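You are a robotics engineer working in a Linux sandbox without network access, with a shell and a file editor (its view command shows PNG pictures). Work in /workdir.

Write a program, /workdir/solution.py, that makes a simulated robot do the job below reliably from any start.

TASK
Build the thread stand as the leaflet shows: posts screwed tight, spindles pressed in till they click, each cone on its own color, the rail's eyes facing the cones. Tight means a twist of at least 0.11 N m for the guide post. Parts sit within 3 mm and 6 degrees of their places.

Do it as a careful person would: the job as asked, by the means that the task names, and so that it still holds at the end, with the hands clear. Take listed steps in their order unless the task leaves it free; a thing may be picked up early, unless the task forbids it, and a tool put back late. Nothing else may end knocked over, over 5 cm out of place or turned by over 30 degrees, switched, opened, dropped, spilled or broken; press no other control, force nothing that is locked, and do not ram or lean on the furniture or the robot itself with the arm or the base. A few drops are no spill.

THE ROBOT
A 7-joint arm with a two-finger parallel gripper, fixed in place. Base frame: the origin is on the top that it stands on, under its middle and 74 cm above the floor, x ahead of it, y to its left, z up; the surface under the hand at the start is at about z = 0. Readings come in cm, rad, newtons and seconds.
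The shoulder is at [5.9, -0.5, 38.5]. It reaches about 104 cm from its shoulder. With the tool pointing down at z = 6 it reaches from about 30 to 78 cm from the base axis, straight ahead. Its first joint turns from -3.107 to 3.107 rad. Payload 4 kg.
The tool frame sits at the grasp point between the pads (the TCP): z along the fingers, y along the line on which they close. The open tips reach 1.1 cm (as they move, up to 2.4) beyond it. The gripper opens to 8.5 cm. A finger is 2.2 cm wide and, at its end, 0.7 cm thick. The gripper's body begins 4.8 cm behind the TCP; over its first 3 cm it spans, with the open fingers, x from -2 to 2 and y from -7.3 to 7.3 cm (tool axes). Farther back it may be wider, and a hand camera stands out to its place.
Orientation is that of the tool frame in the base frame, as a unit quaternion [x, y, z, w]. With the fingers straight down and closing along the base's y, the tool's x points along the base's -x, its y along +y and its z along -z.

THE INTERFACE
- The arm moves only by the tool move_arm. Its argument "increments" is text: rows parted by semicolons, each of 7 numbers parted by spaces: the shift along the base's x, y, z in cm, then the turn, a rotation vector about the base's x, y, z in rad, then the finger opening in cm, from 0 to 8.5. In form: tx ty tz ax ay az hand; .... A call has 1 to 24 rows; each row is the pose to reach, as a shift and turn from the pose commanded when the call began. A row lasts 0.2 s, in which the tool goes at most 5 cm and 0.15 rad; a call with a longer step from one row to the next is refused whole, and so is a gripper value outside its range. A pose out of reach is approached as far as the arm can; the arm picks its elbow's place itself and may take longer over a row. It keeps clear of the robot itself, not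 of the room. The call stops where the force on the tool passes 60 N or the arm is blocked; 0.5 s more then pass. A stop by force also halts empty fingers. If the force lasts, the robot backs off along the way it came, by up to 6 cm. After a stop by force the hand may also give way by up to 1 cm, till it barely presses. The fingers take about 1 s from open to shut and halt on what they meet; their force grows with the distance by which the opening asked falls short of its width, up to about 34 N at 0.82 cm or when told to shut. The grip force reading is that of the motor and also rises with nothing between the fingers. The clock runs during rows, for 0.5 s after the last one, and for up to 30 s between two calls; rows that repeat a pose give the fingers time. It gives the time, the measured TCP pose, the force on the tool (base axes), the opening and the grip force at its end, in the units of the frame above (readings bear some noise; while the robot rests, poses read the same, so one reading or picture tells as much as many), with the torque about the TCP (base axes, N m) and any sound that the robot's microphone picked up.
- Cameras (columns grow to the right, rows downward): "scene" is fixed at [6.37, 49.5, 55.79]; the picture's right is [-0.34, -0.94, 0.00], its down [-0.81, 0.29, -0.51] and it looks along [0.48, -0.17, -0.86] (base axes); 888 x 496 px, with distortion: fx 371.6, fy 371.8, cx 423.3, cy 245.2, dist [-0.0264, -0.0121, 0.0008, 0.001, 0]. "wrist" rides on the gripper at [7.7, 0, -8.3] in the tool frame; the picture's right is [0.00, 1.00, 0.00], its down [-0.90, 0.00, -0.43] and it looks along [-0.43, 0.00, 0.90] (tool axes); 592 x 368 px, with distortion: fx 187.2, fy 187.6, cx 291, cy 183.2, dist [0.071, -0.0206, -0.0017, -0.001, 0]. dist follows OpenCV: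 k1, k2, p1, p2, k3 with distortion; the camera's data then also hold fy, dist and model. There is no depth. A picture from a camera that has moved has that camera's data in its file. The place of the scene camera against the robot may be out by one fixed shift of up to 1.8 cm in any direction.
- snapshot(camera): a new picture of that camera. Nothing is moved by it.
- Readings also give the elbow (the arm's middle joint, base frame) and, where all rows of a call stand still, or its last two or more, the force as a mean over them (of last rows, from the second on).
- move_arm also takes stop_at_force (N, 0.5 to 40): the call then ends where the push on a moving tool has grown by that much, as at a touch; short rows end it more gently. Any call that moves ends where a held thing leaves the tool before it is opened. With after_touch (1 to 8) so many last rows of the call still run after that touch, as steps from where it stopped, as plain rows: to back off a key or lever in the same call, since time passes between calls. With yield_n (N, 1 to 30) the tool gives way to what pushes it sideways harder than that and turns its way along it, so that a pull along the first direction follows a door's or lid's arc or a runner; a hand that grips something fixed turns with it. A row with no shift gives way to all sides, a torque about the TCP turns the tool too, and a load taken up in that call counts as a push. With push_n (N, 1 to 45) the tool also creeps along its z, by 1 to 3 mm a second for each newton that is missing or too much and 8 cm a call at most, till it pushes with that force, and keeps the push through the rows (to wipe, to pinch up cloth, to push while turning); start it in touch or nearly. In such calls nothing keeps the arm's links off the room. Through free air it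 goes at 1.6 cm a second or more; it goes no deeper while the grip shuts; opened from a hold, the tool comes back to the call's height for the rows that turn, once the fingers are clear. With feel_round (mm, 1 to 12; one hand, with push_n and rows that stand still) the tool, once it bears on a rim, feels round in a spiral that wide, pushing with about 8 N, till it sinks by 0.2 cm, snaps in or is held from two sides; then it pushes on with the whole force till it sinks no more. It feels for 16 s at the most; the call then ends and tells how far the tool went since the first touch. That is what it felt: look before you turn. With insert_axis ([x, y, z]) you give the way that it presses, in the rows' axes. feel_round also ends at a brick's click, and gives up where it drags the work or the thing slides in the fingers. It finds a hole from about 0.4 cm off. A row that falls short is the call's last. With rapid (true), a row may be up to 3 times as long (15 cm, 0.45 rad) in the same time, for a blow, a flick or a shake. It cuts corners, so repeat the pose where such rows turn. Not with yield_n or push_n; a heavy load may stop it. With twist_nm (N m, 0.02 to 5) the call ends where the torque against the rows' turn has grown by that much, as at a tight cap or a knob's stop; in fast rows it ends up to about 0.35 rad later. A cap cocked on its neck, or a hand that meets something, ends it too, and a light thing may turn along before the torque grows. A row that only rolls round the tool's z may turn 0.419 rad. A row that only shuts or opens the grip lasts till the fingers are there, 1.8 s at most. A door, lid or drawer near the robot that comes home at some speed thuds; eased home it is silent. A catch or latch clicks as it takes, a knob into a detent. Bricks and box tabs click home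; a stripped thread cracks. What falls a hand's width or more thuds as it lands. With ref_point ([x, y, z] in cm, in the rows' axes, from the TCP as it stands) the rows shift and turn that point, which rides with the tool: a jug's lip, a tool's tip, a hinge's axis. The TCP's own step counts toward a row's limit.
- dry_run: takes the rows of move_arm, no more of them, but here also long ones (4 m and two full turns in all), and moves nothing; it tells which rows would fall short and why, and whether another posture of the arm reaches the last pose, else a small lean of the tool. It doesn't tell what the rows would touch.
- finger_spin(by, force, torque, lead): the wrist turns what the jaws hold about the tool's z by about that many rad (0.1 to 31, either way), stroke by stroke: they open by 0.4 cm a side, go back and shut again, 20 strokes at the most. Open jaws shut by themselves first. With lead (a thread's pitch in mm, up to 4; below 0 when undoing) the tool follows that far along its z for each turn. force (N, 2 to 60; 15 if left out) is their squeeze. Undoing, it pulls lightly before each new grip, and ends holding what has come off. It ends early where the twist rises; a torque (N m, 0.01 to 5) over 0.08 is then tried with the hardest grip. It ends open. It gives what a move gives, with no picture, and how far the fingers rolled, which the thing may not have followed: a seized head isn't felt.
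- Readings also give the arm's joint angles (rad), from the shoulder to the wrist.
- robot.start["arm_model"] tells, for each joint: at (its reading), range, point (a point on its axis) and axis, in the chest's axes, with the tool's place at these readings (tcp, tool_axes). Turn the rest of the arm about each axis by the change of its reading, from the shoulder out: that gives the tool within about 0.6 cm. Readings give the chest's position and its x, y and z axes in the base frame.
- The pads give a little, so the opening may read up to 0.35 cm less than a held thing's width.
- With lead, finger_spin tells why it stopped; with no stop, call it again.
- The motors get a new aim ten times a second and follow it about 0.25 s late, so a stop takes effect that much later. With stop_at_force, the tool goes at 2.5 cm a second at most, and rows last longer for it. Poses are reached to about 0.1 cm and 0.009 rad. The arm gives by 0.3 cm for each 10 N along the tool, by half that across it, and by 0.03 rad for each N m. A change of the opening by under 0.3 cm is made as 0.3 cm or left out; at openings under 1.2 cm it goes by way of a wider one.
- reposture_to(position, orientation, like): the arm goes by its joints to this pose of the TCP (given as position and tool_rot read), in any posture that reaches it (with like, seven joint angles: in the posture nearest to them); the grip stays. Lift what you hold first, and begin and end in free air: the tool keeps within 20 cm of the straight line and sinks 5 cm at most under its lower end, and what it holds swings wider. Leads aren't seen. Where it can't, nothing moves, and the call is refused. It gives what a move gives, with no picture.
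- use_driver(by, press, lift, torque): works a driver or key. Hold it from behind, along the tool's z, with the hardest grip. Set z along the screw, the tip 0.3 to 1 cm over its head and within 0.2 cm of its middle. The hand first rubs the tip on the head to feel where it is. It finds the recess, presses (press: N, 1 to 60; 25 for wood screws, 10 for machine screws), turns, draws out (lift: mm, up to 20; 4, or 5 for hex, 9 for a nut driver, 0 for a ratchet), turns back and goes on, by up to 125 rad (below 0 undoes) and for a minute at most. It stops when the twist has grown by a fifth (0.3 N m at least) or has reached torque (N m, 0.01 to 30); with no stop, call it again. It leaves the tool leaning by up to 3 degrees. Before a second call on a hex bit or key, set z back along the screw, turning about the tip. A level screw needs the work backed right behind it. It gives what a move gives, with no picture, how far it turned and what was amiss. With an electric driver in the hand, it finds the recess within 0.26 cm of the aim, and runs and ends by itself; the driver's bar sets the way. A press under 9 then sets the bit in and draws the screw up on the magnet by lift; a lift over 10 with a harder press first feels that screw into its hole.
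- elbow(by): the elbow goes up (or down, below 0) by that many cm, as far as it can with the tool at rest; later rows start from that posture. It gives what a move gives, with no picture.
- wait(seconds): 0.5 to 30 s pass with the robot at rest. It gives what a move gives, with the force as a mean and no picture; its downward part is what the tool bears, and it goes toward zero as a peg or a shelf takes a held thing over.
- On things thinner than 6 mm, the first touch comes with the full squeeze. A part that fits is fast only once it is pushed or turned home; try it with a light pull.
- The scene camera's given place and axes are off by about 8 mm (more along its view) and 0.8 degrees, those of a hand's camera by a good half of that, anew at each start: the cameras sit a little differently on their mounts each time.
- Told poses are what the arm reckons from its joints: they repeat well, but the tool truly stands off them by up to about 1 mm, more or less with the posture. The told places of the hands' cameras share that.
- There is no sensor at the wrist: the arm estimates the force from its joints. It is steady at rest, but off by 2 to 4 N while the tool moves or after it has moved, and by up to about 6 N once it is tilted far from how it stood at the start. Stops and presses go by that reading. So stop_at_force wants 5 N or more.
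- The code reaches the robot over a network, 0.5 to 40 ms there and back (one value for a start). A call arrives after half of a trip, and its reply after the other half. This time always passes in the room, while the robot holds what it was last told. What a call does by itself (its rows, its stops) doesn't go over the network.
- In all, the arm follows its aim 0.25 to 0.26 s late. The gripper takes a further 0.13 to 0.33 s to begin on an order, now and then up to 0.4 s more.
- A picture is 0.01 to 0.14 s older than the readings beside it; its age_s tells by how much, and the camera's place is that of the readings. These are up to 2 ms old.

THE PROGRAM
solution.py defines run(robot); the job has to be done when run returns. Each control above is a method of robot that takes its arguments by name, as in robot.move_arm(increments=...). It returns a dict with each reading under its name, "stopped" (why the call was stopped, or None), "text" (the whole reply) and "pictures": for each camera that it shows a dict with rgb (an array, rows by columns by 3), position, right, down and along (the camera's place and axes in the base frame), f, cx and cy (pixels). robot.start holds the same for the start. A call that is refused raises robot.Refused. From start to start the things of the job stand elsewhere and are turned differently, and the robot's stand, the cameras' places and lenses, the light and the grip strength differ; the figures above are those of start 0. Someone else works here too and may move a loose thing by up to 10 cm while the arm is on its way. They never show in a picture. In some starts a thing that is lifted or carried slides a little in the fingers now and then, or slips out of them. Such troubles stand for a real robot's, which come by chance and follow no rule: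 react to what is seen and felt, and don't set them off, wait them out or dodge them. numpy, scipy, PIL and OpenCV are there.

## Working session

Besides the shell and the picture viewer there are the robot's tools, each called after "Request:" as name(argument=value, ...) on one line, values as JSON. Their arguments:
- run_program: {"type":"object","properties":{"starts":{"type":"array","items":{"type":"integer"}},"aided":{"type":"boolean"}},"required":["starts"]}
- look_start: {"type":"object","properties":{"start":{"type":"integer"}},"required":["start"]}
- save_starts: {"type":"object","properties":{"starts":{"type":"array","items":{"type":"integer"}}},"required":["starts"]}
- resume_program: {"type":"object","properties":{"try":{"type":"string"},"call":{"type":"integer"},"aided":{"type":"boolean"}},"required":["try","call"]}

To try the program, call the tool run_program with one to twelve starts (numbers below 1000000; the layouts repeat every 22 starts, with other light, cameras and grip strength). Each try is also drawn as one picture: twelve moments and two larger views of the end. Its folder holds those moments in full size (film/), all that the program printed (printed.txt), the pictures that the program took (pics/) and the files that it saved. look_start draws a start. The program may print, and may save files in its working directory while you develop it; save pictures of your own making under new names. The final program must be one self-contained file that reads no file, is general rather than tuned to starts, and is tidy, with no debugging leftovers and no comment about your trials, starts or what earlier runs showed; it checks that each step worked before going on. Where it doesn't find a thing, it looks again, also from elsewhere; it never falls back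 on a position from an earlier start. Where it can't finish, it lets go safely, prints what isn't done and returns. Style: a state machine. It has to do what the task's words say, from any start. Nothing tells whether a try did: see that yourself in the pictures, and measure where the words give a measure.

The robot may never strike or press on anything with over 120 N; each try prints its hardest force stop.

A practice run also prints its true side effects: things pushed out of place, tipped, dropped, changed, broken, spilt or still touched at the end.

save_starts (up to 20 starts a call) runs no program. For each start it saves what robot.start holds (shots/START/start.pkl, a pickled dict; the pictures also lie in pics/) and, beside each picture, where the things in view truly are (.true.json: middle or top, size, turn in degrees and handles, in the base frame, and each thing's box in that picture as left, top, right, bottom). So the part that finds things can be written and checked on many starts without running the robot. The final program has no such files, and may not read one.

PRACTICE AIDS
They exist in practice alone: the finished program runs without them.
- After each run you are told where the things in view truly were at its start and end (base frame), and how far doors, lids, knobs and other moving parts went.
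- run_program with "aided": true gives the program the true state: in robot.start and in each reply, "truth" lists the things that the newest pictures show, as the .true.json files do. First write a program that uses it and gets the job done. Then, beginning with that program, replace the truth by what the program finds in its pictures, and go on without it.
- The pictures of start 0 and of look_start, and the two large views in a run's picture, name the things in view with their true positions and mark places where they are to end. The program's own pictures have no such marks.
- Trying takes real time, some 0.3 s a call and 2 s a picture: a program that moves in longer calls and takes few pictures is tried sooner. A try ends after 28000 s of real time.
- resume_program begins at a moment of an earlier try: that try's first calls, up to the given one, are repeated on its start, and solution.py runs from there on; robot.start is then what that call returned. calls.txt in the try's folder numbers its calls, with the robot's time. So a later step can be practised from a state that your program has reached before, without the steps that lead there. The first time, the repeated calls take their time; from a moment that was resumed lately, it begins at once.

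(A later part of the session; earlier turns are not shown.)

```bash
cd /workdir && wc -l src/* && cat build.sh && cat src/70_job*
```

```text
  102 src/10_geometry.py
  237 src/20_shapes.py
  316 src/30_vision.py
  273 src/40_scene.py
  305 src/50_arm.py
  251 src/60_plan.py
  463 src/70_job.py
 1947 total
#!/bin/bash
cd /workdir; cat src/*.py > solution.py
if [ "$1" != final ]; then cat dev/patch.py >> solution.py; fi
python3 -m py_compile solution.py && wc -l solution.py

# ---------------------------------------------------------------- the job

MOST_STEPS, MOST_TRIES, MOST_TOUCHES = 500, 14, 7  # in all; fresh starts for a seat; goes at a seat with one grip
HOVER = 1.8  # of a carried part over its first touch
TIGHT, POST_TORQUE = 0.11, 0.25  # N m
HARDEST_PRESS = 48


def dither(count):
    """Level shifts that wind outward from none, for a part that misses its seat."""
    return 0.05 * np.sqrt(count) * heading(2.4 * count)


class Job:
    """A state machine: each state is a method that returns the next one, or None at the end."""

    def __init__(self, robot):
        self.robot, self.scene = robot, Scene()
        self.arm = Arm(robot, self.scene)
        self.planner = Planner(self.arm)
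        self.seats = seats_of(self.scene)
        self.seat = self.part = self.plan = self.inspected = None
        self.views = []
        self.doubted = np.zeros(3)  # the last place at which a part was hard to make out from over it
        self.touches = self.surveys = self.final_checks = 0

    def run(self):
        state, steps = self.find_base, 0
        while state:
            steps += 1
            try:
                state = state() if steps < MOST_STEPS else self.finish()
            except Exception as trouble:  # whatever it is, the hand must not be left holding or touching a part
                print(f"{state.__name__}: {trouble}")
                state = self.recover if steps < MOST_STEPS + 3 else None
        missing = [seat.name for seat in self.seats if seat.part is None]
        print("Not done: " + "; ".join(missing) if missing else "The thread stand is built.")

    # -- getting to know the table

    def find_base(self):
        scene, arm = self.scene, self.arm
        self.surveys += 1
        if self.surveys > 4:
            return self.finish
        fixed = View(self.robot.snapshot(camera="scene")["pictures"]["scene"], np.zeros(6))
        aim = fixed.pose.p - fixed.pose.axis * fixed.pose.p[2] / fixed.pose.axis[2]
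        scene.base, alike = search_base([fixed], aim, 40)
        here, there = bearing(arm.tool.p - arm.shoulder), bearing(aim - arm.shoulder)
        targets = [at_height(arm.shoulder, 0) + 58 * heading(a) for a in (there, here, 2 * there - here)]
        for target in ([scene.base.p] if alike > 0.75 else []) + targets:
            self.views = arm.look_at(target, 40, 0, 15 * DEG)
            scene.base, alike = search_base(self.views, target, 35) if self.views else (None, 0)
            if alike > 0.75:
                return self.survey
        raise Setback("the base is not to be seen")

    def survey(self):
        """Sees the whole mat from high up, and learns how the wrist camera sits."""
        scene, arm = self.scene, self.arm
        middle = scene.base([*BOARD_MIDDLE, 0])
        sideways = heading(bearing(middle - arm.shoulder) + np.pi / 2)
        for offset, roll, pitch in ((-24, 0, 15), (-8, 90, 0), (8, -90, 0), (24, 0, 15), (34, 0, 25)):
            self.views += arm.look_at(middle + offset * sideways, 37, roll * DEG, pitch * DEG)
        scene.learn_colour(self.views)
        for view in self.views:
            scene.classify(view)
        scene.mount, scene.base, miss = calibrate(self.views, scene.base)
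        scene.mat, alike = search_mat(self.views, middle)
        if miss > 0.5 or alike < 0.4:
            raise Setback("the pictures of the base and the mat do not agree")
        scene.bank = search_bank(self.views, scene.mat)
        self.find_parts()
        scene.holders = []
        scene.add_holder(scene.posts)
        scene.add_holder(scene.spindles)
        scene.surveyed = True
        return self.calibrate_closely

    def calibrate_closely(self):
        scene = self.scene
        close = [view for roll, pitch in ((-90, 0), (0, 12), (90, 0), (90, -24))
                 for view in self.arm.look_at(scene.base.p, 20, roll * DEG, pitch * DEG)]
        mount, base, miss = calibrate(self.views + close, scene.base)
        if miss > 0.35:
            scene.surveyed = False
            raise Setback("the base has moved while it was measured")
        scene.mount, scene.base = mount, base
        for part in scene.others():
            scene.measure(part, self.views)
        return self.choose if all(part.pose for part in scene.parts) else self.search_table

    def find_parts(self):
        """Checks every loose part against the last views, then looks for those not seen; tells whether all are."""
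        scene = self.scene
        for part in scene.others():
            if not part.done and any(scene.is_missing(part, view) for view in self.views):
                scene.refuted.append(part.middle)
                part.pose = None
        for part in scene.parts:
            if part.pose is None:
                scene.search(part, self.views)
        return all(part.pose for part in scene.parts)

    def search_table(self):
        """Looks the mat over from new places until every part is found again."""
        scene, arm = self.scene, self.arm
        for stations in (((0, 0, 0), (26, 0, 0), (-26, 0, 0)),
                         ((-38, 0, 45), (-10, -8, -90), (14, -8, 90), (42, 0, -45)),
                         ((24, 10, 90), (0, 12, -90), (-24, 10, 90))):
            self.views = [view for x, y, roll in stations
                          for view in arm.look_at(scene.mat([x, y, 0]), 37, roll * DEG, 12 * DEG * (roll == 0))]
            scene.track_base(self.views)
            if self.views and self.find_parts():
                break
        return self.choose

    def look_round(self, target, distance, count):
        """Adds views of a point from other sides till there are so many, and measures the base in them."""
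        for _ in range(count - len(self.views)):
            self.views += self.arm.look_at(target, distance, unlike=self.views)
        if not self.views:
            raise Setback("there is no place to look from")
        self.scene.track_base(self.views)

    # -- picking a part up

    def choose(self):
        """Takes the next open seat, and the part that is in the way on the base or else easiest to bring."""
        base = self.scene.base
        self.seat = seat = next((seat for seat in self.seats if seat.part is None), None)
        if seat is None:
            return self.check_all
        seat.tries += 1
        parts = [part for part in seat.parts if part.pose and not part.done]
        if not parts:
            seat.tries += 3
            return self.search_table if seat.tries <= MOST_TRIES else self.finish
        self.part = part = min(parts, key=lambda part: (
            not seat.holds(part, base), part.setbacks // 2, self.scene.ground(part.middle) < BASE_TOP, not part.upright,
            np.linalg.norm(part.middle - base([*seat.place, 0]))))
        if part.home and seat.holds(part, base):
            return self.accept
        if seat.tries > MOST_TRIES:
            return self.finish
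        self.arm.right_elbow()
        return self.make_plan if part.upright or part is self.inspected else self.inspect

    def locate(self):
        """Measures the part in the last views, or else searches them round its place; tells whether it is found."""
        scene, part, middle = self.scene, self.part, self.part.middle
        quality = scene.measure(part, self.views, rough=True)
        if quality < FOUND:
            scene.refuted.append(middle)
        return quality > CERTAIN or scene.search(part, self.views, middle, 30)

    def inspect(self):
        """Measures the part closely from two sides, and once more from across if it lies."""
        part, self.views = self.part, []
        self.look_round(part.middle, 24, 2)
        found = self.locate()
        if found and not part.upright:
            self.views += self.arm.look_at(part.middle, 20, unlike=self.views, about=part.pose.axis)
            found = self.locate()
        if not found:
            return self.search_table
        self.inspected = part
        return self.choose if self.find_parts() or self.seat.tries > 3 else self.search_table

    def make_plan(self):
        part, seat, planner = self.part, self.seat, self.planner
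        self.inspected = None
        self.plan = planner.to_seat(part, seat)
        if self.plan is None and not seat.holds(part, self.scene.base):
            self.plan = planner.to_free_spot(part, seat)
        if self.plan is None:
            raise Setback(f"there is no way to grip the {part.name}")
        return self.approach

    def approach(self):
        """Goes over the part, and measures it once more from there."""
        scene, arm, part, plan = self.scene, self.arm, self.part, self.plan
        hold = part.pose.inverse() @ plan.pick
        gates = [plan.pick.shifted(-back * plan.pick.axis) for back in np.arange(5, 12)]
        tips = np.array([part.distance(gate([0, 0, 2.4])) for gate in gates])
        gate = gates[np.argmax(np.minimum(tips, 2.5))]
        arm.travel(arm.drawn_in(gate), plan.opening)
        view, before, middle = arm.look(), part.pose, part.middle
        scene.track_base([view])
        if scene.measure(part, [view]) < FOUND or np.linalg.norm(part.middle - middle) > 0.7:
            rechecked = np.linalg.norm(self.doubted - middle) < 0.5
            part.pose, self.doubted = before, middle
            if not rechecked or scene.is_missing(part, view):
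                print(f"the {part.name} is not seen where it was")
                return self.inspect
        if self.seat.tries < 4 and any(scene.is_missing(other, view) for other in scene.others(part) if not other.done):
            print("another part is not where it was")
            return self.search_table
        if part.upright:
            part.pose = Pose(part.pose.p, swing(before.axis, part.pose.axis) @ before.R)
            plan.pick = plan.pick.shifted(part.pose(hold.p) - plan.pick.p)
            grip = plan.pick.inverse() @ part.pose
            plan.grip = Pose(grip.p * [1, 0, 1], swing(grip.axis, grip.axis * [1, 0, 1]) @ grip.R)
        else:
            plan.pick = part.pose @ hold
        return self.grip

    def grip(self):
        arm, part, plan = self.arm, self.part, self.plan
        back = (plan.pick.p - arm.tool.p) @ plan.pick.axis
        arm.go_straight(plan.pick.shifted(-min(back, 5) * plan.pick.axis))
        if arm.go_straight(plan.pick, step=0.5, stop_at_force=12):
            raise Setback(f"the hand met something on its way to the {part.name}")
        arm.set_fingers(0)
        if not -0.45 < arm.width - plan.width < 0.45 + plan.askew:
            raise Setback(f"the fingers closed on {arm.width:.1f} cm, not on the {part.name}")
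        arm.held, arm.held_width = part, arm.width
        arm.grip = plan.grip if arm.width - plan.width < 0.45 else arm.tool.inverse() @ part.pose
        part.pose, part.home, self.touches = arm.tool @ arm.grip, False, 0
        return self.carry if plan.goal else self.sink

    # -- bringing it to its seat

    def carry(self):
        """Lifts the part and brings it over its goal."""
        arm, seat = self.arm, self.seat
        if arm.gaps([arm.tool])[0] < 1.2:
            arm.back_out(UP)
        if self.plan.seated:
            self.plan = self.planner.onward(self.part, seat)
        rise = HOVER + (seat.entry - seat.home if self.plan.seated else 0)
        arm.travel((self.plan.goal @ arm.grip.inverse()).shifted(rise * UP))
        return self.align if self.plan.seated else self.put_down

    def measure_in_hand(self):
        """Measures how the part lies in the fingers, and gives the picture."""
        arm = self.arm
        view = arm.look()
        if self.scene.measure_held(arm.held, arm.tool, view) < 0.25:
            print(f"the {arm.held.name} is hard to make out in the fingers")
            arm.held.pose = arm.tool @ arm.grip
        arm.grip = arm.tool.inverse() @ arm.held.pose
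        return view

    def put_down(self):
        """Sets the part on the mat, to grip it afresh."""
        arm, part, goal = self.arm, self.part, self.plan.goal
        self.measure_in_hand()
        arm.bring(arm.grip.p, part.pose.p, swing(part.pose.axis, goal.axis))
        arm.lower(max(part.pose.p[2] - goal.p[2], 0), 7)
        self.withdraw()
        return self.inspect

    def withdraw(self):
        self.arm.let_go()
        self.arm.back_out(-self.arm.tool.axis)

    def height(self):
        """Of the held part's lower end over the base's top."""
        return self.part.pose.p[2] - self.scene.base.p[2]

    def align(self):
        """Measures part and base in one picture, and brings the part upright to just over its seat."""
        scene, arm, part, seat = self.scene, self.arm, self.part, self.seat
        self.touches += 1
        if self.touches > MOST_TOUCHES:
            raise Setback(f"the {part.name} does not go into its seat")
        scene.track_base([self.measure_in_hand()])
        if seat.shape is RAIL:
            foot, axis = UP * RAIL.length / 2, part.pose.R[:, 1] * np.sign(part.pose.R[2, 1])
            goal = scene.base([*seat.place, seat.entry + RAIL.half[1] + HOVER])
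        else:
            foot, axis = np.zeros(3), part.pose.axis
            goal = scene.base([*seat.place, seat.entry + 0.5]) + dither(self.touches - 1)
        lean = angle_between(axis, UP)
        if lean > 5 * DEG or np.linalg.norm((part.pose(foot) - goal)[:2]) > 1.5:
            print(f"the {part.name} has slid in the fingers, or the base has moved")
            return self.carry
        if lean > 1 * DEG:
            arm.bring(arm.grip(foot), part.pose(foot), swing(axis, UP))
        if seat.shape is RAIL:
            return self.mount_rail
        arm.bring(arm.grip(foot), goal)
        return self.sink

    def sink(self):
        """Pushes a round part gently down into its seat, feeling for the way if it bears on a rim."""
        arm, part, seat = self.arm, self.part, self.seat
        arm.lower(max(self.height() - seat.home, 0), 9)
        if self.height() > seat.sunk and seat.shape in (POST, SPINDLE, CUSHION):
            arm.follow([arm.aim] * 2, push_n=12, feel_round=3, insert_axis=[0, 0, -1])
        if self.height() > seat.sunk:
            self.measure_in_hand()
        if self.height() > seat.sunk:
            arm.go_straight(Pose(arm.tool.p + (seat.entry + HOVER - self.height()) * UP, arm.aim.R), step=0.6)
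            return self.align
        if not arm.stopped:
            arm.go_straight(arm.tool)
        if seat.shape not in (POST, SPINDLE):
            part.home = True
        if part.home or tilt_of(arm.tool) > 6 * DEG or np.linalg.norm(arm.grip.inverse().p[:2]) > 0.4:
            return self.release
        return self.screw if seat.shape is POST else self.press

    def screw(self):
        arm, part = self.arm, self.part
        arm.held = None
        for _ in range(4):
            arm.note(self.robot.finger_spin(by=31, lead=1.0, torque=POST_TORQUE))
            arm.opening = arm.width
            if arm.stopped:
                break
        slipping = re.search(r"at about ([0-9.]+) N m", arm.stopped)
        part.home = "torque asked" in arm.stopped or bool(slipping and float(slipping.group(1)) > 1.4 * TIGHT)
        if not part.home:
            raise Setback(f"the post has not come tight: {arm.stopped}")
        return self.release

    def press(self):
        """Presses harder and harder till the click, giving way to the side; with no click, tries a light pull."""
        arm, part = self.arm, self.part
        start, slack = arm.aim, arm.force
        for _ in range(14):
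            push = arm.force - slack
            if part.home or push[2] > HARDEST_PRESS or arm.shift(0.015 * push * [1, 1, 0] - 0.35 * UP, step=0.2):
                break
        bottom = Pose(arm.tool.p, start.R)
        if not part.home:
            arm.go_straight(bottom.shifted(0.6 * UP), step=0.4)
            part.home = arm.tool.p[2] - bottom.p[2] < 0.35
        arm.go_straight(bottom, step=0.6)
        return self.release

    def find_pins(self):
        """The tops of the two pins in the order of the rail's holes, from a look past the rail at the nearer post."""
        scene, arm, rail = self.scene, self.arm, self.part
        sides = [arm.aim.shifted(side * scene.base.R[:, 1]) for side in (-3.2, 3.2)]
        arm.go_straight(sides[np.argmax(np.minimum(arm.gaps(sides), 1.5) + [arm.reaches(side) for side in sides])])
        view = arm.look()
        scene.track_base([view])
        pins = scene.base(np.c_[STUDS, [POST.length] * 2])
        pins = pins if (pins[1] - pins[0]) @ rail.pose.axis > 0 else pins[::-1]
        post = min(scene.posts, key=lambda post: np.linalg.norm(post.middle - view.pose.p))
        if scene.measure(post, [view]) > FOUND:
            offset = min(post.pose(UP * POST.length) - pins, key=np.linalg.norm)
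            pins = pins + offset * [1, 1, 0] * (np.linalg.norm(offset) < 0.5)
        return pins

    def mount_rail(self):
        """Lowers the rail onto the pins; an end that bears on its pin is lifted a little and tried beside."""
        arm, rail, seat = self.arm, self.part, self.seat
        pins, middle = self.find_pins(), UP * RAIL.length / 2
        for count in range(13):
            holes = rail.pose(RAIL.hole_centres)
            heights = holes[:, 2] - RAIL.half[1] - self.scene.base.p[2]
            if heights.max() < seat.sunk:
                rail.home = True
                return self.release
            free = heights > seat.entry - 0.5
            lift = seat.entry + 0.35 - heights[free].min() if free.any() else 0.2
            aims = np.where(free[:, None], pins + dither(count), holes)
            for _ in range(3):
                turn = wrap(bearing(aims[1] - aims[0]) - bearing(rail.pose.axis))
                arm.bring(arm.grip(middle), at_height(aims.mean(0), holes[:, 2].mean() + lift), rot(turn * UP))
                if abs(wrap(bearing(aims[1] - aims[0]) - bearing(rail.pose.axis))) < 0.004:
                    break
            arm.lower(heights.mean() + lift - seat.home, 6 if free.any() else 12)
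            self.measure_in_hand()
        arm.shift((seat.entry + HOVER - heights.min()) * UP, step=0.4)
        self.touches += 1
        return self.align

    # -- making sure

    def release(self):
        part, seat = self.part, self.seat
        if part.shape is not RAIL:
            part.pose = Pose(self.scene.base([*seat.place, 0 if part.shape is POST and part.home else seat.home]))
        self.withdraw()
        self.views = [self.arm.look()]
        return self.verify

    def seen_seated(self):
        """Whether the last views show the part in its seat; None if they do not tell."""
        scene, part, felt = self.scene, self.part, self.part.pose
        for rough, least in ((False, FOUND), (True, CERTAIN)):
            if scene.measure(part, self.views, rough) > least:
                return self.seat.holds(part, scene.base)
            part.pose = felt
        return False if any(scene.is_missing(part, view) for view in self.views) else None

    def verify(self):
        """Sees whether the part has stayed where it was left, from up to three sides."""
        part, felt = self.part, self.part.pose
        for count in (1, 2, 3):
            part.pose = felt
            self.look_round(part.middle, 24, count)
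            seated = self.seen_seated()
            if seated:
                return self.choose
        if seated is None:
            print(f"the {part.name} is hard to make out in its seat")
            return self.choose
        print(f"the {part.name} is not in its seat")
        part.home = False
        return self.inspect

    def accept(self):
        self.seat.part, self.part.done = self.part, True
        return self.choose

    def check_all(self):
        """Looks the whole stand over, and opens again any seat that does not show its part."""
        self.final_checks, self.views = self.final_checks + 1, []
        if self.final_checks > 4:
            return self.finish
        self.look_round(self.scene.base([*BOARD_MIDDLE, 6]), 30, 2)
        for self.seat in self.seats:
            self.part, left = self.seat.part, self.seat.part.pose
            if self.part.shape is not SPINDLE and self.seen_seated() is False:
                self.seat.part, self.part.done, self.part.pose, self.views = None, False, left, []
                return self.verify
        return self.finish

    # -- when things go wrong

    def let_down(self):
        """Lowers what is held till it rests, lets go and gets the hand clear."""
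        arm = self.arm
        if arm.held:
            arm.lower(max(arm.held.pose.p[2] - self.scene.ground(arm.held.pose.p), 0), 8)
        self.withdraw()

    def recover(self):
        """Has another go with what is held, or puts it by; or else gets the hand empty and clear, and takes stock."""
        if self.arm.held and self.plan.seated:
            self.touches += 3
            self.plan.seated = self.touches < MOST_TOUCHES
            self.measure_in_hand()
            if not self.plan.seated:
                self.plan = self.planner.onward(self.part)
            return self.carry
        if self.plan:
            self.planner.failed.append(self.plan.pick)
        self.let_down()
        if not self.scene.surveyed:
            return self.find_base
        if self.part and self.part.pose and not self.part.done and self.part is not self.inspected:
            self.inspected = self.part
            self.part.setbacks += 1
            return self.inspect
        return self.choose

    def finish(self):
        """Leaves the hand empty and well clear of everything."""
        if self.arm.held or self.arm.gaps([self.arm.tool])[0] < 1.5:
            self.let_down()
        return None


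def run(robot):
    Job(robot).run()
```

```bash
cd /workdir && cat src/50_arm* src/60_plan*
```

```text
# ---------------------------------------------------------------- the arm

DOWN = np.diag([1.0, -1.0, -1.0])  # the tool with its fingers down and its x along the base's x
CAMERA = np.array([7.7, 0.0, -8.3])  # in the tool's frame
UPPER_ARM, FOREARM, WRIST_TO_TCP, WRIST_REACH = 42.1, 31.4, 30.95, 72.3
WIDE_OPEN = 8.5


class Setback(Exception):
    """Something did not go as planned; the job backs off and takes stock."""


class Slip(Setback):
    """The held part has left the fingers."""


def tool_at(point, yaw, pitch=0.0):
    """A tool pose whose x is headed along yaw and whose fingers are pitched that way."""
    return Pose(point, rot(yaw * UP) @ DOWN @ rot([0, pitch, 0]))


def tilt_of(tool):
    return angle_between(tool.axis, -UP)


class Linkage:
    """The arm's joints, to foresee what they do along a way."""

    def __init__(self, start):
        model, chest = start["arm_model"], np.array(start["chest position"])
        self.rest, self.limits = np.array(model["at"]), np.transpose(model["range"])
        self.points, self.axes = model["point"] + chest, unit(np.array(model["axis"]))
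        self.tool = Pose(model["tcp"] + chest, np.transpose(model["tool_axes"]))

    def forward(self, joints):
        """The tool's pose, and how it moves (in m and rad) with each joint."""
        frame, lines = Pose([0, 0, 0]), []
        for point, axis, angle in zip(self.points, self.axes, joints - self.rest):
            lines.append((frame(point), frame.R @ axis))
            turn = rot(angle * axis)
            frame = frame @ Pose(point - turn @ point, turn)
        tool, (points, axes) = frame @ self.tool, map(np.array, zip(*lines))
        return tool, np.vstack([np.cross(axes, tool.p - points).T / 100, axes.T])

    def follows(self, joints, goals):
        """Whether the joints, moving as little as they can, take the tool through poses with the wrist still bent."""
        least_bend = min(0.2, joints[5] - 0.05) if joints[5] > 0 else -np.inf
        for goal in goals:
            for _ in range(4):
                tool, slopes = self.forward(joints)
                miss = np.r_[(goal.p - tool.p) / 100, rotvec(goal.R @ tool.R.T)]
                step = slopes.T @ np.linalg.solve(slopes @ slopes.T + 1e-4 * np.eye(6), miss)
                joints = np.clip(joints + step / max(1, np.abs(step).max() / 0.3), *self.limits)
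            if np.abs(miss).max() > 0.01 or joints[5] < least_bend or abs(joints[6]) > 2.95:
                return False
        return True


class Arm:
    def __init__(self, robot, scene):
        self.robot, self.scene, self.linkage = robot, scene, Linkage(robot.start)
        self.held = self.grip = None  # the part in the fingers, and its pose in the tool's frame
        self.held_width = 0.0
        self.opening = WIDE_OPEN
        self.note(robot.start)
        self.aim = self.tool  # the pose commanded, round which the measured one scatters
        self.shoulder = at_height(self.linkage.points[0], self.linkage.points[1][2])

    def note(self, reply, aim=None):
        """Takes in the readings after a call that was to end at the aim."""
        self.tool = Pose(reply["position"], Rotation.from_quat(reply["tool_rot"]).as_matrix())
        self.joints, self.width = np.array(reply["joint angles"]), reply["grip_width"]
        self.force, self.stopped = np.array(reply["contact_force"]), reply.get("stopped") or ""
        self.aim = self.tool if self.stopped or aim is None else aim
        miss = self.aim.inverse() @ self.tool
        if abs(self.force[2]) < 4 and (np.linalg.norm(miss.p) > 0.17 or np.linalg.norm(rotvec(miss.R)) > 0.015):
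            self.aim = self.tool
        part = self.held
        if part:
            part.pose = self.tool @ self.grip
            if part.shape is SPINDLE and any(sound in str(reply.get("heard")) for sound in ("snap", "click")):
                part.home = True
            if "left the tool" in self.stopped or self.width < 0.6 * self.held_width:
                self.held, part.pose = None, Pose(at_height(part.pose.p, self.scene.ground(part.pose.p)), part.pose.R)
                raise Slip(f"the {part.name} slipped out of the fingers")
        return reply

    def span(self, tool):
        """From the shoulder to the wrist."""
        return tool.p - WRIST_TO_TCP * tool.axis - self.shoulder

    def wrist(self, tool):
        """The twist, bend and roll of the last three joints at a pose, with the elbow straight up."""
        span = self.span(tool)
        far = np.linalg.norm(span)
        cosine = (FOREARM ** 2 + far ** 2 - UPPER_ARM ** 2) / (2 * FOREARM * far)
        dip = np.arccos(np.clip(cosine, -1, 1)) - np.arcsin(span[2] / far)
        x, y, z = tool.R.T @ rot(bearing(span) * UP) @ rot([0, dip, 0])
        hinge = np.array([0, -z[2], z[1]])
        return -np.arctan2(z[1], -z[2]), np.arccos(np.clip(z[0], -1, 1)), np.arctan2(hinge @ x, -hinge @ y)

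    def roll(self, tool):
        return self.wrist(tool)[2]

    def reaches(self, tool):
        """Whether a pose is in easy reach; a wrist that is nearly straight would spin round."""
        if not 30 < np.linalg.norm(self.span(tool)) < WRIST_REACH:
            return False
        twist, bend, roll = self.wrist(tool)
        return abs(twist) < 1.5 and 0.35 < bend < 1.85 and abs(roll) < 2.8

    def coordinates(self, tool):
        """Position, heading and lean of a pose; a straight line in them keeps the last joint in its range."""
        near = bearing(self.span(tool)) + (self.joints[6] if tool is self.tool else self.roll(tool))
        yaw = near + wrap(bearing((swing(tool.axis, -UP) @ tool.R)[:, 0]) - near)
        return np.r_[tool.p, yaw, (rot(-yaw * UP) @ rotvec(swing(-UP, tool.axis)))[:2]]

    def drawn_in(self, tool):
        """The pose, brought nearer if it is out of reach."""
        span = self.span(tool)
        excess = np.hypot(*span[:2]) - np.sqrt(max(WRIST_REACH ** 2 - span[2] ** 2, 0))
        return tool.shifted(-max(excess, 0) * unit(span * [1, 1, 0]))

    def line(self, stops, step):
        """Poses along straight lines through coordinates."""
        poses = []
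        for a, b in zip(stops, stops[1:]):
            count = np.ceil(max(np.linalg.norm((b - a)[:3]) / step, np.linalg.norm((b - a)[3:]) / 0.1) - 0.01)
            for c in np.linspace(a, b, int(count) + 1)[1:]:
                poses.append(self.drawn_in(Pose(c[:3], rot(c[3] * UP) @ rot([c[4], c[5], 0]) @ DOWN)))
        return poses

    def clearance(self, tools, opening, load=None, but=(), floors=1.0):
        """The gap that the hand keeps at each pose; load is (shape, grip) of a part in it."""
        balls = hand_balls(opening)
        if load:
            own = load[0].balls()
            balls = np.vstack([balls, np.c_[load[1](own[:, :3]), own[:, 3]]])
        return self.scene.clearance(np.array([tool(balls[:, :3]) for tool in tools]), balls[:, 3], but, floors)

    def gaps(self, tools, opening=None):
        """Clearances of the hand as it is now, with what it holds."""
        if self.held:
            return self.clearance(tools, self.width, (self.held.shape, self.grip), [self.held])
        return self.clearance(tools, opening or self.opening)

    def rows(self, tools):
        """The poses as text; a turn goes on past a half turn without a jump."""
        rows, last = [], np.zeros(3)
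        for tool in tools:
            turn = rotvec(tool.R @ self.aim.R.T)
            last = min((turn, turn - 2 * np.pi * unit(turn)), key=lambda way: np.linalg.norm(way - last))
            rows.append(" ".join(f"{value:.4f}" for value in (*(tool.p - self.aim.p), *last, self.opening)))
        return ";".join(rows)

    def follow(self, tools, **options):
        """Moves through poses a row apart; tells whether it was stopped on the way."""
        for i in range(0, len(tools), 24):
            self.note(self.robot.move_arm(increments=self.rows(tools[i:i + 24]), **options), tools[i:i + 24][-1])
            if self.stopped:
                return True
        return False

    def can_follow(self, tools):
        """Asks the robot whether it could go through these poses."""
        picked = [tools[i] for i in np.unique(np.linspace(0, len(tools) - 1, 24).round().astype(int))]
        try:
            return "fall short" not in self.robot.dry_run(increments=self.rows(picked))["text"]
        except self.robot.Refused:
            return False

    def crossings(self, a, b):
        """Yields the stops of a way across: straight, turning first or last, unleaning; with a load, round bends."""
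        unleaning = [np.r_[a[:4], 0, 0], np.r_[b[:4], 0, 0]]
        for turns in ([], [np.r_[a[:3], b[3:]]], [np.r_[b[:3], a[3:]]], unleaning):
            yield [a, *turns, b]
        aside = np.r_[np.cross(UP, unit(b[:3] - a[:3])), 0, 0, 0]
        for side, share in grid([-4, 4, -8, 8], [0.5, 0.25, 0.75]) if self.held else ():
            bend = a + share * (b - a) + side * aside
            if (np.abs(self.scene.mat.local(bend[:3])[:2]) < MAT_HALF - 8).all():
                yield [a, bend, b]

    def routes(self, goal):
        """Yields ways to a pose, up, over and down, that keep clear of everything, the lowest first.

        Under a slender part there is room, if it can be had, for it to sag in the fingers.
        """
        start, end = self.coordinates(self.tool), self.coordinates(goal)
        margin = min(1.5, *(self.gaps([self.tool, goal]) - 0.15))
        for sag in (2.0, 0.0) if self.held and self.held.shape.r.max() < 1 else (0.0,):
            for height in [None, *np.arange(max(start[2], end[2]), 44, 2.5)]:
                for across in self.crossings(*(np.r_[c[:2], height or c[2], c[3:]] for c in (start, end))):
                    stops = [start, *across, end]
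                    tools = self.line(stops, 2.5 if self.held else 3.5) or [goal]
                    sagged = [tool.shifted(-sag * UP) for tool in self.line(across, 1.2)] if sag else []
                    clear = self.gaps(self.line(stops, 1.2) + sagged or tools).min() > margin
                    if clear and self.linkage.follows(self.joints, tools):
                        yield tools

    def route(self, goal):
        """The first of the free ways to a pose that the arm can follow; None if there is none."""
        return next(filter(self.can_follow, islice(self.routes(goal), 5)), None)

    def detour(self, goal):
        """A way to a pose after the elbow is righted, here or else with the fingers down over that pose."""
        self.right_elbow(0)
        tools = self.route(goal)
        for height in () if tools else (12, 20, 28):
            over = self.drawn_in(tool_at(goal.p + height * UP, self.coordinates(goal)[3]))
            way = self.gaps([over])[0] > 1.5 and self.route(over)
            if way:
                self.travel(over, tools=way)
                self.right_elbow(0)
                return self.route(goal)
        return tools

    def travel(self, goal, opening=None, tools=None):
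        """Goes to a pose through free air, by the poses given or a way of its own."""
        opening = 0.0 if self.held else opening or self.opening
        if not tools and abs(opening - self.opening) > 0.3 and self.gaps([self.tool], opening)[0] > 0.3:
            self.set_fingers(opening)
        tools = tools or self.route(goal) or self.detour(goal)
        if tools is None:
            raise Setback("there is no free way for the hand")
        if self.follow(tools + tools[-1:]) or np.linalg.norm(self.tool.p - goal.p) > 0.8:
            raise Setback("the arm was stopped on its way")
        if abs(opening - self.opening) > 0.3:
            self.set_fingers(opening)

    def go_straight(self, goal, step=1.0, **options):
        """Goes straight to a pose nearby; tells whether it was stopped on the way."""
        shift, turn = goal.p - self.aim.p, rotvec(goal.R @ self.aim.R.T)
        count = int(max(np.linalg.norm(shift) / step, np.linalg.norm(turn) / 0.06)) + 1
        return self.follow([Pose(self.aim.p + t * shift, rot(t * turn) @ self.aim.R)
                            for t in np.linspace(0, 1, count + 1)[1:]], **options)

    def shift(self, by, step=1.0, **options):
        return self.go_straight(self.aim.shifted(by), step, **options)

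    def bring(self, own, point, turn=np.eye(3)):
        """Brings a point of the tool's frame to a point nearby, turning the tool as well."""
        goal = Pose(point - turn @ self.tool.R @ own, turn @ self.aim.R)
        self.go_straight(goal)
        if self.aim is self.tool and not self.stopped:
            self.go_straight(goal)

    def lower(self, by, force):
        """Goes down to a touch that is due after so far, slowly at the last; tells whether it touched."""
        depths = np.r_[np.arange(by - 1.0, 0.2, -0.45)[::-1], np.arange(by + 1.0, max(by - 0.9, 0.05), -0.2)[::-1]]
        return self.follow([self.aim.shifted(-depth * UP) for depth in depths], stop_at_force=force)

    def back_out(self, way, most=14.0):
        """Moves the way given until the hand and its load are in free air."""
        lengths = np.arange(0.5, most, 0.5)
        tools = [self.tool.shifted(way * length) for length in lengths]
        gaps = np.where([np.linalg.norm(self.span(tool)) < WRIST_REACH + 0.5 for tool in tools], self.gaps(tools), -9)
        self.go_straight(Pose(tools[np.argmax(np.minimum(gaps, 1.7))].p, self.aim.R), step=1.2)

    def set_fingers(self, opening):
        self.opening = float(np.clip(opening, 0, WIDE_OPEN))
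        self.follow([self.aim] * 2)

    def let_go(self):
        self.held = None
        self.set_fingers(self.width + 1.3)

    def right_elbow(self, allowed=0.55):
        """Brings the elbow back up if it has wandered to one side."""
        if abs(self.joints[2]) > allowed:
            self.note(self.robot.elbow(by=15), self.aim)

    def look(self):
        """A picture from the wrist camera."""
        picture = self.robot.snapshot(camera="wrist")["pictures"]["wrist"]
        view = View(picture, self.scene.mount, self.tool, self.width)
        if self.scene.mat_colour is not None:
            self.scene.classify(view)
        return view

    def viewpoint(self, target, distance, roll, pitch):
        """The tool pose that has the target ahead of the fingers in the picture, from this distance."""
        tool = tool_at([0, 0, 0], bearing(target - self.shoulder) + roll, pitch)
        return tool.shifted(target - tool(CAMERA + distance * np.array([-0.21, 0, 0.98])))

    def look_at(self, target, distance, roll=None, pitch=12 * DEG, unlike=(), about=np.zeros(3)):
        """Takes a picture of a point from a free place near the angles asked, and unlike some views about an axis.

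        Gives a list with the view in it, or an empty one if there is no such place.
        """
        roll = np.clip(self.roll(self.tool), -2, 2) if roll is None else roll
        across, choices = np.eye(3) - np.outer(about, about), []
        for more, turn, lean in grid([0, 4, 9], np.arange(-135, 136, 22.5) * DEG, np.arange(-24, 37, 12) * DEG):
            tool = self.viewpoint(target, distance + more, turn, lean)
            sight = across @ (tool(CAMERA) - target)
            parallaxes = [angle_between(sight, across @ (view.pose.p - target)) for view in unlike]
            if self.reaches(tool) and min(parallaxes, default=1) > 0.4:
                choices.append((more / 10 + abs(turn - roll) / 2 + 2 * abs(lean - pitch), tool))
        tools = [tool for _, tool in sorted(choices, key=lambda choice: choice[0])]
        for tool in islice((tool for tool in tools if self.gaps([tool], WIDE_OPEN)[0] > 2), 12):
            way = self.route(tool)
            if way:
                self.travel(tool, WIDE_OPEN, way)
                return [self.look()]
        return []

# ---------------------------------------------------------------- choosing grips and places

MOST_TILT = 52 * DEG  # of the tool from straight down


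class Seat:
    """A part's place on the base. Heights are those of the part's lower end over the base's top."""

    def __init__(self, name, parts, place, entry, sunk, home):
        self.name, self.parts, self.place, self.shape = name, parts, place, parts[0].shape
        self.entry, self.sunk, self.home = entry, sunk, home  # at the first touch; surely in; as far as it is pushed
        self.part, self.tries = None, 0

    def holds(self, part, base):
        """Whether a part is in this seat, fastened or not."""
        pose = base.inverse() @ part.pose
        if self.shape is RAIL:
            holes = np.array(sorted(pose(RAIL.hole_centres), key=lambda hole: hole[0]))
            return pose.R[1, 0] < 0 and np.abs(holes - np.c_[STUDS, [self.home + RAIL.half[1]] * 2]).max() < 0.5
        play = 0.5 if self.shape in (POST, SPINDLE, CUSHION) else 0.25
        centred = np.linalg.norm(pose.p[:2] - self.place) < play
        return centred and pose.p[2] < self.sunk and angle_between(pose.axis, UP) < 5 * DEG


def seats_of(scene):
    """The seats in the leaflet's order."""
    return [*(Seat("a guide post screwed onto its stud", scene.posts, stud, STUD_HEIGHT, 0.75, THREAD)
              for stud in STUDS),
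            *(Seat(f"a spindle pressed into the {colour} ring", scene.spindles, place, 0.0, -0.7, -1.2)
              for colour, place in reversed(RINGS.items())),
            *(Seat(f"the {colour} cone on its spindle", [scene.cones[colour]], place, 7.0, 0.6, 0.0)
              for colour, place in RINGS.items()),
            Seat("the pincushion in the brass ring", [scene.cushion], BRASS_RING, BRASS_HEIGHT, 0.3, 0.0),
            Seat("the rail on the posts' pins", [scene.rail], (0.0, STUDS[0][1]), POST.length, 14.85, 14.5)]


def rail_at(underside, eyes):
    """The level rail with the middle of its underside at a point and its eyes headed that way."""
    x = heading(eyes)
    pose = Pose([0, 0, 0], np.column_stack([x, UP, np.cross(x, UP)]))
    return pose.shifted(underside - pose([0, -RAIL.half[1], RAIL.length / 2]))


def turned_over(rail):
    """The rail's pose as it reads from its other end; it looks the same either way."""
    return rail @ Pose(RAIL.length * UP, DOWN)


class Plan:
    """Where to grip a part and where to take it."""

    def __init__(self, pick, grip, width, askew=0.0, opening=None):
        self.pick, self.grip = pick, grip  # the tool's pose, and the part's in the tool's frame
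        self.width, self.askew = width, askew  # of the fingers on the part, and how much more if it stays askew
        self.opening = opening  # on their way to it
        self.goal = None  # the part's pose at the end; none if it stays where it is
        self.seated = False  # whether that is in its seat


class Planner:
    def __init__(self, arm):
        self.arm, self.scene = arm, arm.scene
        self.failed = []  # tool poses of picks that came to nothing

    @staticmethod
    def grips(part, fetch):
        """Yields (cost, tool pose in the part's frame, width) for each way to hold a part; more just to fetch it."""
        shape = part.shape
        if shape is RAIL:
            flat = abs(part.pose.R[2, 1]) > 0.6
            for offset, turn in grid([3.7, 5.5] + fetch * [-4, 8, -8, 10.4, -10.4], np.arange(0, 360, 90) * DEG):
                if (abs(np.sin(turn)) > 0.5) == flat:
                    for way in (-1, 1):
                        pose = Pose(UP * shape.length / 2, rot(turn * UP) @ DOWN @ rot([0, way * np.pi / 2, 0]))
                        yield abs(offset) / 3, pose @ Pose([-offset, 0, 0]), 2 * RAIL.half[0 if flat else 1]
            return
        balls = shape.balls()
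        pitches = (0, 10, 20, 28, 36, 44) if part.upright else (42, 50, 66, 90, 114, 135)
        for pitch in {sign * p * DEG for p in pitches for sign in (-1, 1)}:
            end_on = 30 * DEG < pitch < 56 * DEG  # to the wrist camera
            on_foot = min(1.6 + 2.2 * np.cos(pitch), 3.25)  # the pads are to reach the pincushion's wooden foot
            heights = {POST: [12.8, 10, 7.5] + fetch * [5, 2.5], SPINDLE: [5.95, 5.0] + fetch * [2.3, 7.4],
                       CUSHION: [on_foot, on_foot - 0.75]}.get(shape, [6.3, 4.7] + fetch * [3.0])
            for rank, height in enumerate(heights):
                width = 2 * (shape.r.max() if shape is CUSHION else shape.radius(height - 1.5 * (shape.r.max() > 2)))
                if (PALM.distance(tool_at(height * UP, 0, pitch).local(balls[:, :3])) - balls[:, 3]).min() > 0.4:
                    for turn in np.arange(0, 360, 15) * DEG:
                        yield 0.5 * rank + 3.8 * abs(pitch) + 3 * end_on, tool_at(height * UP, turn, pitch), width

    def workable(self, tool, rise):
        """Whether the arm can work at a tool pose, and rise from it so far."""
        return tilt_of(tool) < MOST_TILT and self.arm.reaches(tool) and self.arm.reaches(tool.shifted(rise * UP))

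    def strain(self, pick):
        """How awkward a pick is for the arm, and how like those that have failed."""
        arm, roll = self.arm, self.arm.roll(pick)
        failures = sum(np.linalg.norm(old.p - pick.p) < 2 and np.linalg.norm(rotvec(old.R @ pick.R.T)) < 0.4
                       for old in self.failed)
        return ((roll / 2.2) ** 4 + 0.1 * abs(roll - arm.roll(arm.tool)) + 3 * abs(pick.R[2, 1])
                + 2 * (not arm.reaches(pick.shifted(-5 * pick.axis))) + 4 * failures)

    def picks(self, part, fetch=False):
        """Yields the plans to pick a part up that are in reach and clear, the easiest first, with their costs.

        A lying part that is only to be fetched to a better place may be gripped askew: the pads set it square.
        """
        arm, choices = self.arm, []
        slants = [(0, 0)]
        if fetch and not part.upright:
            slants = grid(range(-18, 19, 3), [0]) if part.shape is RAIL else grid([0], [-36, -18, 0, 18, 36])
        for cost, hold, width in self.grips(part, fetch):
            for lean, skew in np.array(slants) * DEG:
                pick = part.pose @ level([0, 0, 0], lean) @ hold
                pick.R = rot(skew * UP) @ pick.R
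                needed = width / np.cos(skew) + 2.2 * np.tan(abs(skew))
                if needed < 7.4 and self.workable(pick, 2):
                    total = cost + self.strain(pick) + 19 * abs(lean) + 8 * abs(skew)
                    choices.append((total, len(choices), hold, pick, width, needed))
        for cost, _, hold, pick, width, needed in sorted(choices):
            lift = self.lift_off_ground(part, pick, width)
            if lift is None:
                continue
            pick = pick @ Pose(lift)
            way_in = [pick.shifted(-back * pick.axis) for back in (0, 1.5, 3, 5, 7)]
            closed = arm.clearance([pick], width, but=[part], floors=10)[0]
            for room in (1.8, 0.9) if closed > 0.3 else ():
                opening = min(needed + room, WIDE_OPEN)
                gap = min(closed, arm.clearance(way_in, opening, but=[part], floors=10).min())
                if gap > 0.3:
                    plan = Plan(pick, (hold @ Pose(lift)).inverse(), width, needed - width, opening)
                    yield cost + 2 * max(1.3 - gap, 0) + 3 * (room < 1), plan
                    break

    def lift_off_ground(self, part, pick, width):
        """The shift, in the tool's frame, that keeps the fingertips off the ground and still on a lying part."""
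        if part.upright:
            return np.zeros(3)
        axis = part.pose.axis @ pick.R
        away = -unit((UP - axis[2] * axis) * [1, 0, 1])
        tips = grid([-1.1, 1.1], [-width / 2 - 0.7, width / 2 + 0.7], [fingertip(width)])
        short = (self.scene.ground(pick(tips)) + 0.17 - pick(tips)[:, 2]).max()
        lift = max(short, 0) / max((pick.R @ away)[2], 0.2)
        return lift * away if (-tips @ away).max() - lift > (-0.25 if part.shape is RAIL else 0.25) else None

    def best_place(self, part, plan, goals, entry):
        """The (cost, goal) at which a part can best be lowered by entry with this grip; None if at none."""
        arm, choices = self.arm, []
        for cost, goal in goals:
            tool = goal @ plan.grip.inverse()
            if self.workable(tool, entry + 2):
                roll = arm.roll(tool)
                total = cost + (roll / 2.2) ** 4 + 0.15 * abs(roll - arm.roll(plan.pick))
                choices.append((total, len(choices), goal, tool))
        best = None
        for cost, _, goal, tool in sorted(choices)[:30]:
            if best and cost >= best[0]:
                break
            ways = [tool.shifted(h * UP) for h in np.arange(0, entry + 3, 1.5)]
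            ways += [tool.shifted(-back * tool.axis) for back in (2, 4, 6)]
            gap = arm.clearance(ways, plan.width + 1.2, but=[part], floors=10).min()
            if gap > 0.3 and (best is None or cost + 2 * max(2 - gap, 0) < best[0]):
                best = cost + 2 * max(2 - gap, 0), goal
        return best

    def seat_goals(self, seat):
        point = self.scene.base([*seat.place, seat.home])
        if seat.shape is RAIL:
            goal = rail_at(point, self.scene.base.yaw - np.pi / 2)
            return [(0, goal), (0, turned_over(goal))]
        return [(0, level(point, yaw)) for yaw in np.arange(0, 360, 15) * DEG]

    def free_goals(self, part, lying):
        """Poses on the roomiest spot of the mat at which a part can be gripped afresh."""
        scene, arm = self.scene, self.arm
        spots = scene.mat(grid(np.arange(-38, 39, 2), np.arange(-12, 13, 2), [0]))
        solids = [scene.board(), *scene.holders, *scene.others(part)]
        room = np.min([solid.distance(spots + 0.5 * UP) for solid in solids], 0)
        far = np.linalg.norm((spots - arm.shoulder)[:, :2], axis=-1)
        merit = np.minimum(room, 11) - (far - 60).clip(0) * 0.4 - 0.03 * np.linalg.norm(spots - part.middle, axis=-1)
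        goals = []
        for rank in range(3):
            spot = spots[np.argmax(merit)]
            merit[np.linalg.norm(spots - spot, axis=-1) < 5] = -np.inf
            for yaw in np.arange(0, 360, 15) * DEG:
                goal = level(spot, yaw)
                if lying:
                    origin, axis = scene.lying(part.shape, spot[None], heading(yaw)[None])
                    level_now = rot(wrap(yaw - bearing(part.pose.axis)) * UP) @ part.pose.R
                    goal = Pose(origin[0], swing(level_now[:, 2], axis[0]) @ level_now)
                balls = part.shape.balls()
                if scene.clearance(goal(balls[:, :3]) + 0.3 * UP, balls[:, 3], [part], 10) > 1.5:
                    goals.append((rank, goal))
        return goals

    def pair(self, part, goals, entry=0.0, fetch=False):
        """The best plan that takes a part to one of the goals; None if there is none."""
        best, least, tried = None, np.inf, 0
        for cost, plan in self.picks(part, fetch):
            if not any(tilt_of(goal @ plan.grip.inverse()) < MOST_TILT for _, goal in goals):
                continue
            place, tried = self.best_place(part, plan, goals, entry), tried + 1
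            if place and cost + place[0] < least:
                best, least, plan.goal = plan, cost + place[0], place[1]
            if tried > (12 if best else 80):
                break
        return best

    def in_place(self, part):
        """A plan to grip a part from straight above where it stands; None if there is none."""
        plans = [(cost, plan) for cost, plan in self.picks(part) if tilt_of(plan.pick) < 5 * DEG]
        return min(plans, key=lambda choice: choice[0])[1] if plans else None

    def to_seat(self, part, seat):
        """A plan that brings a part to a seat, or grips it again where it sits there unfastened; or None."""
        if seat.shape in (POST, SPINDLE) and seat.holds(part, self.scene.base):
            plan = self.in_place(part)
        else:
            plan = self.pair(part, self.seat_goals(seat), seat.entry - seat.home)
        if plan:
            plan.seated = True
        return plan

    def onward(self, part, seat=None):
        """A plan for the part in the fingers: to the seat if it can go there as it is held, or else to a free spot."""
        plan = Plan(self.arm.tool, self.arm.grip, self.arm.width)
        place = seat and self.best_place(part, plan, self.seat_goals(seat), seat.entry - seat.home)
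        plan.seated = bool(place)
        for lying in ([True] if part.shape is RAIL else [False, True]):
            place = place or self.best_place(part, plan, self.free_goals(part, lying), 0)
        if not place:
            raise Setback(f"there is no place for the {part.name}")
        plan.goal = place[1]
        return plan

    def to_free_spot(self, part, seat):
        """A plan that stands a part up, or else lays it where it can be picked up for its seat."""
        if part.shape not in (POST, SPINDLE, RAIL):
            plan = self.pair(part, self.free_goals(part, False), fetch=part.upright)
            if plan or part.upright:
                return plan
        goals, now = [], part.pose
        for cost, part.pose in self.free_goals(part, True)[::2]:
            onward = self.seat_goals(seat)[:2]
            for ease, plan in self.picks(part):
                if any(tilt_of(goal @ plan.grip.inverse()) < MOST_TILT for _, goal in onward):
                    goals.append((cost + ease, part.pose))
                    break
        part.pose = now
        return self.pair(part, goals, fetch=True) if goals else None
```

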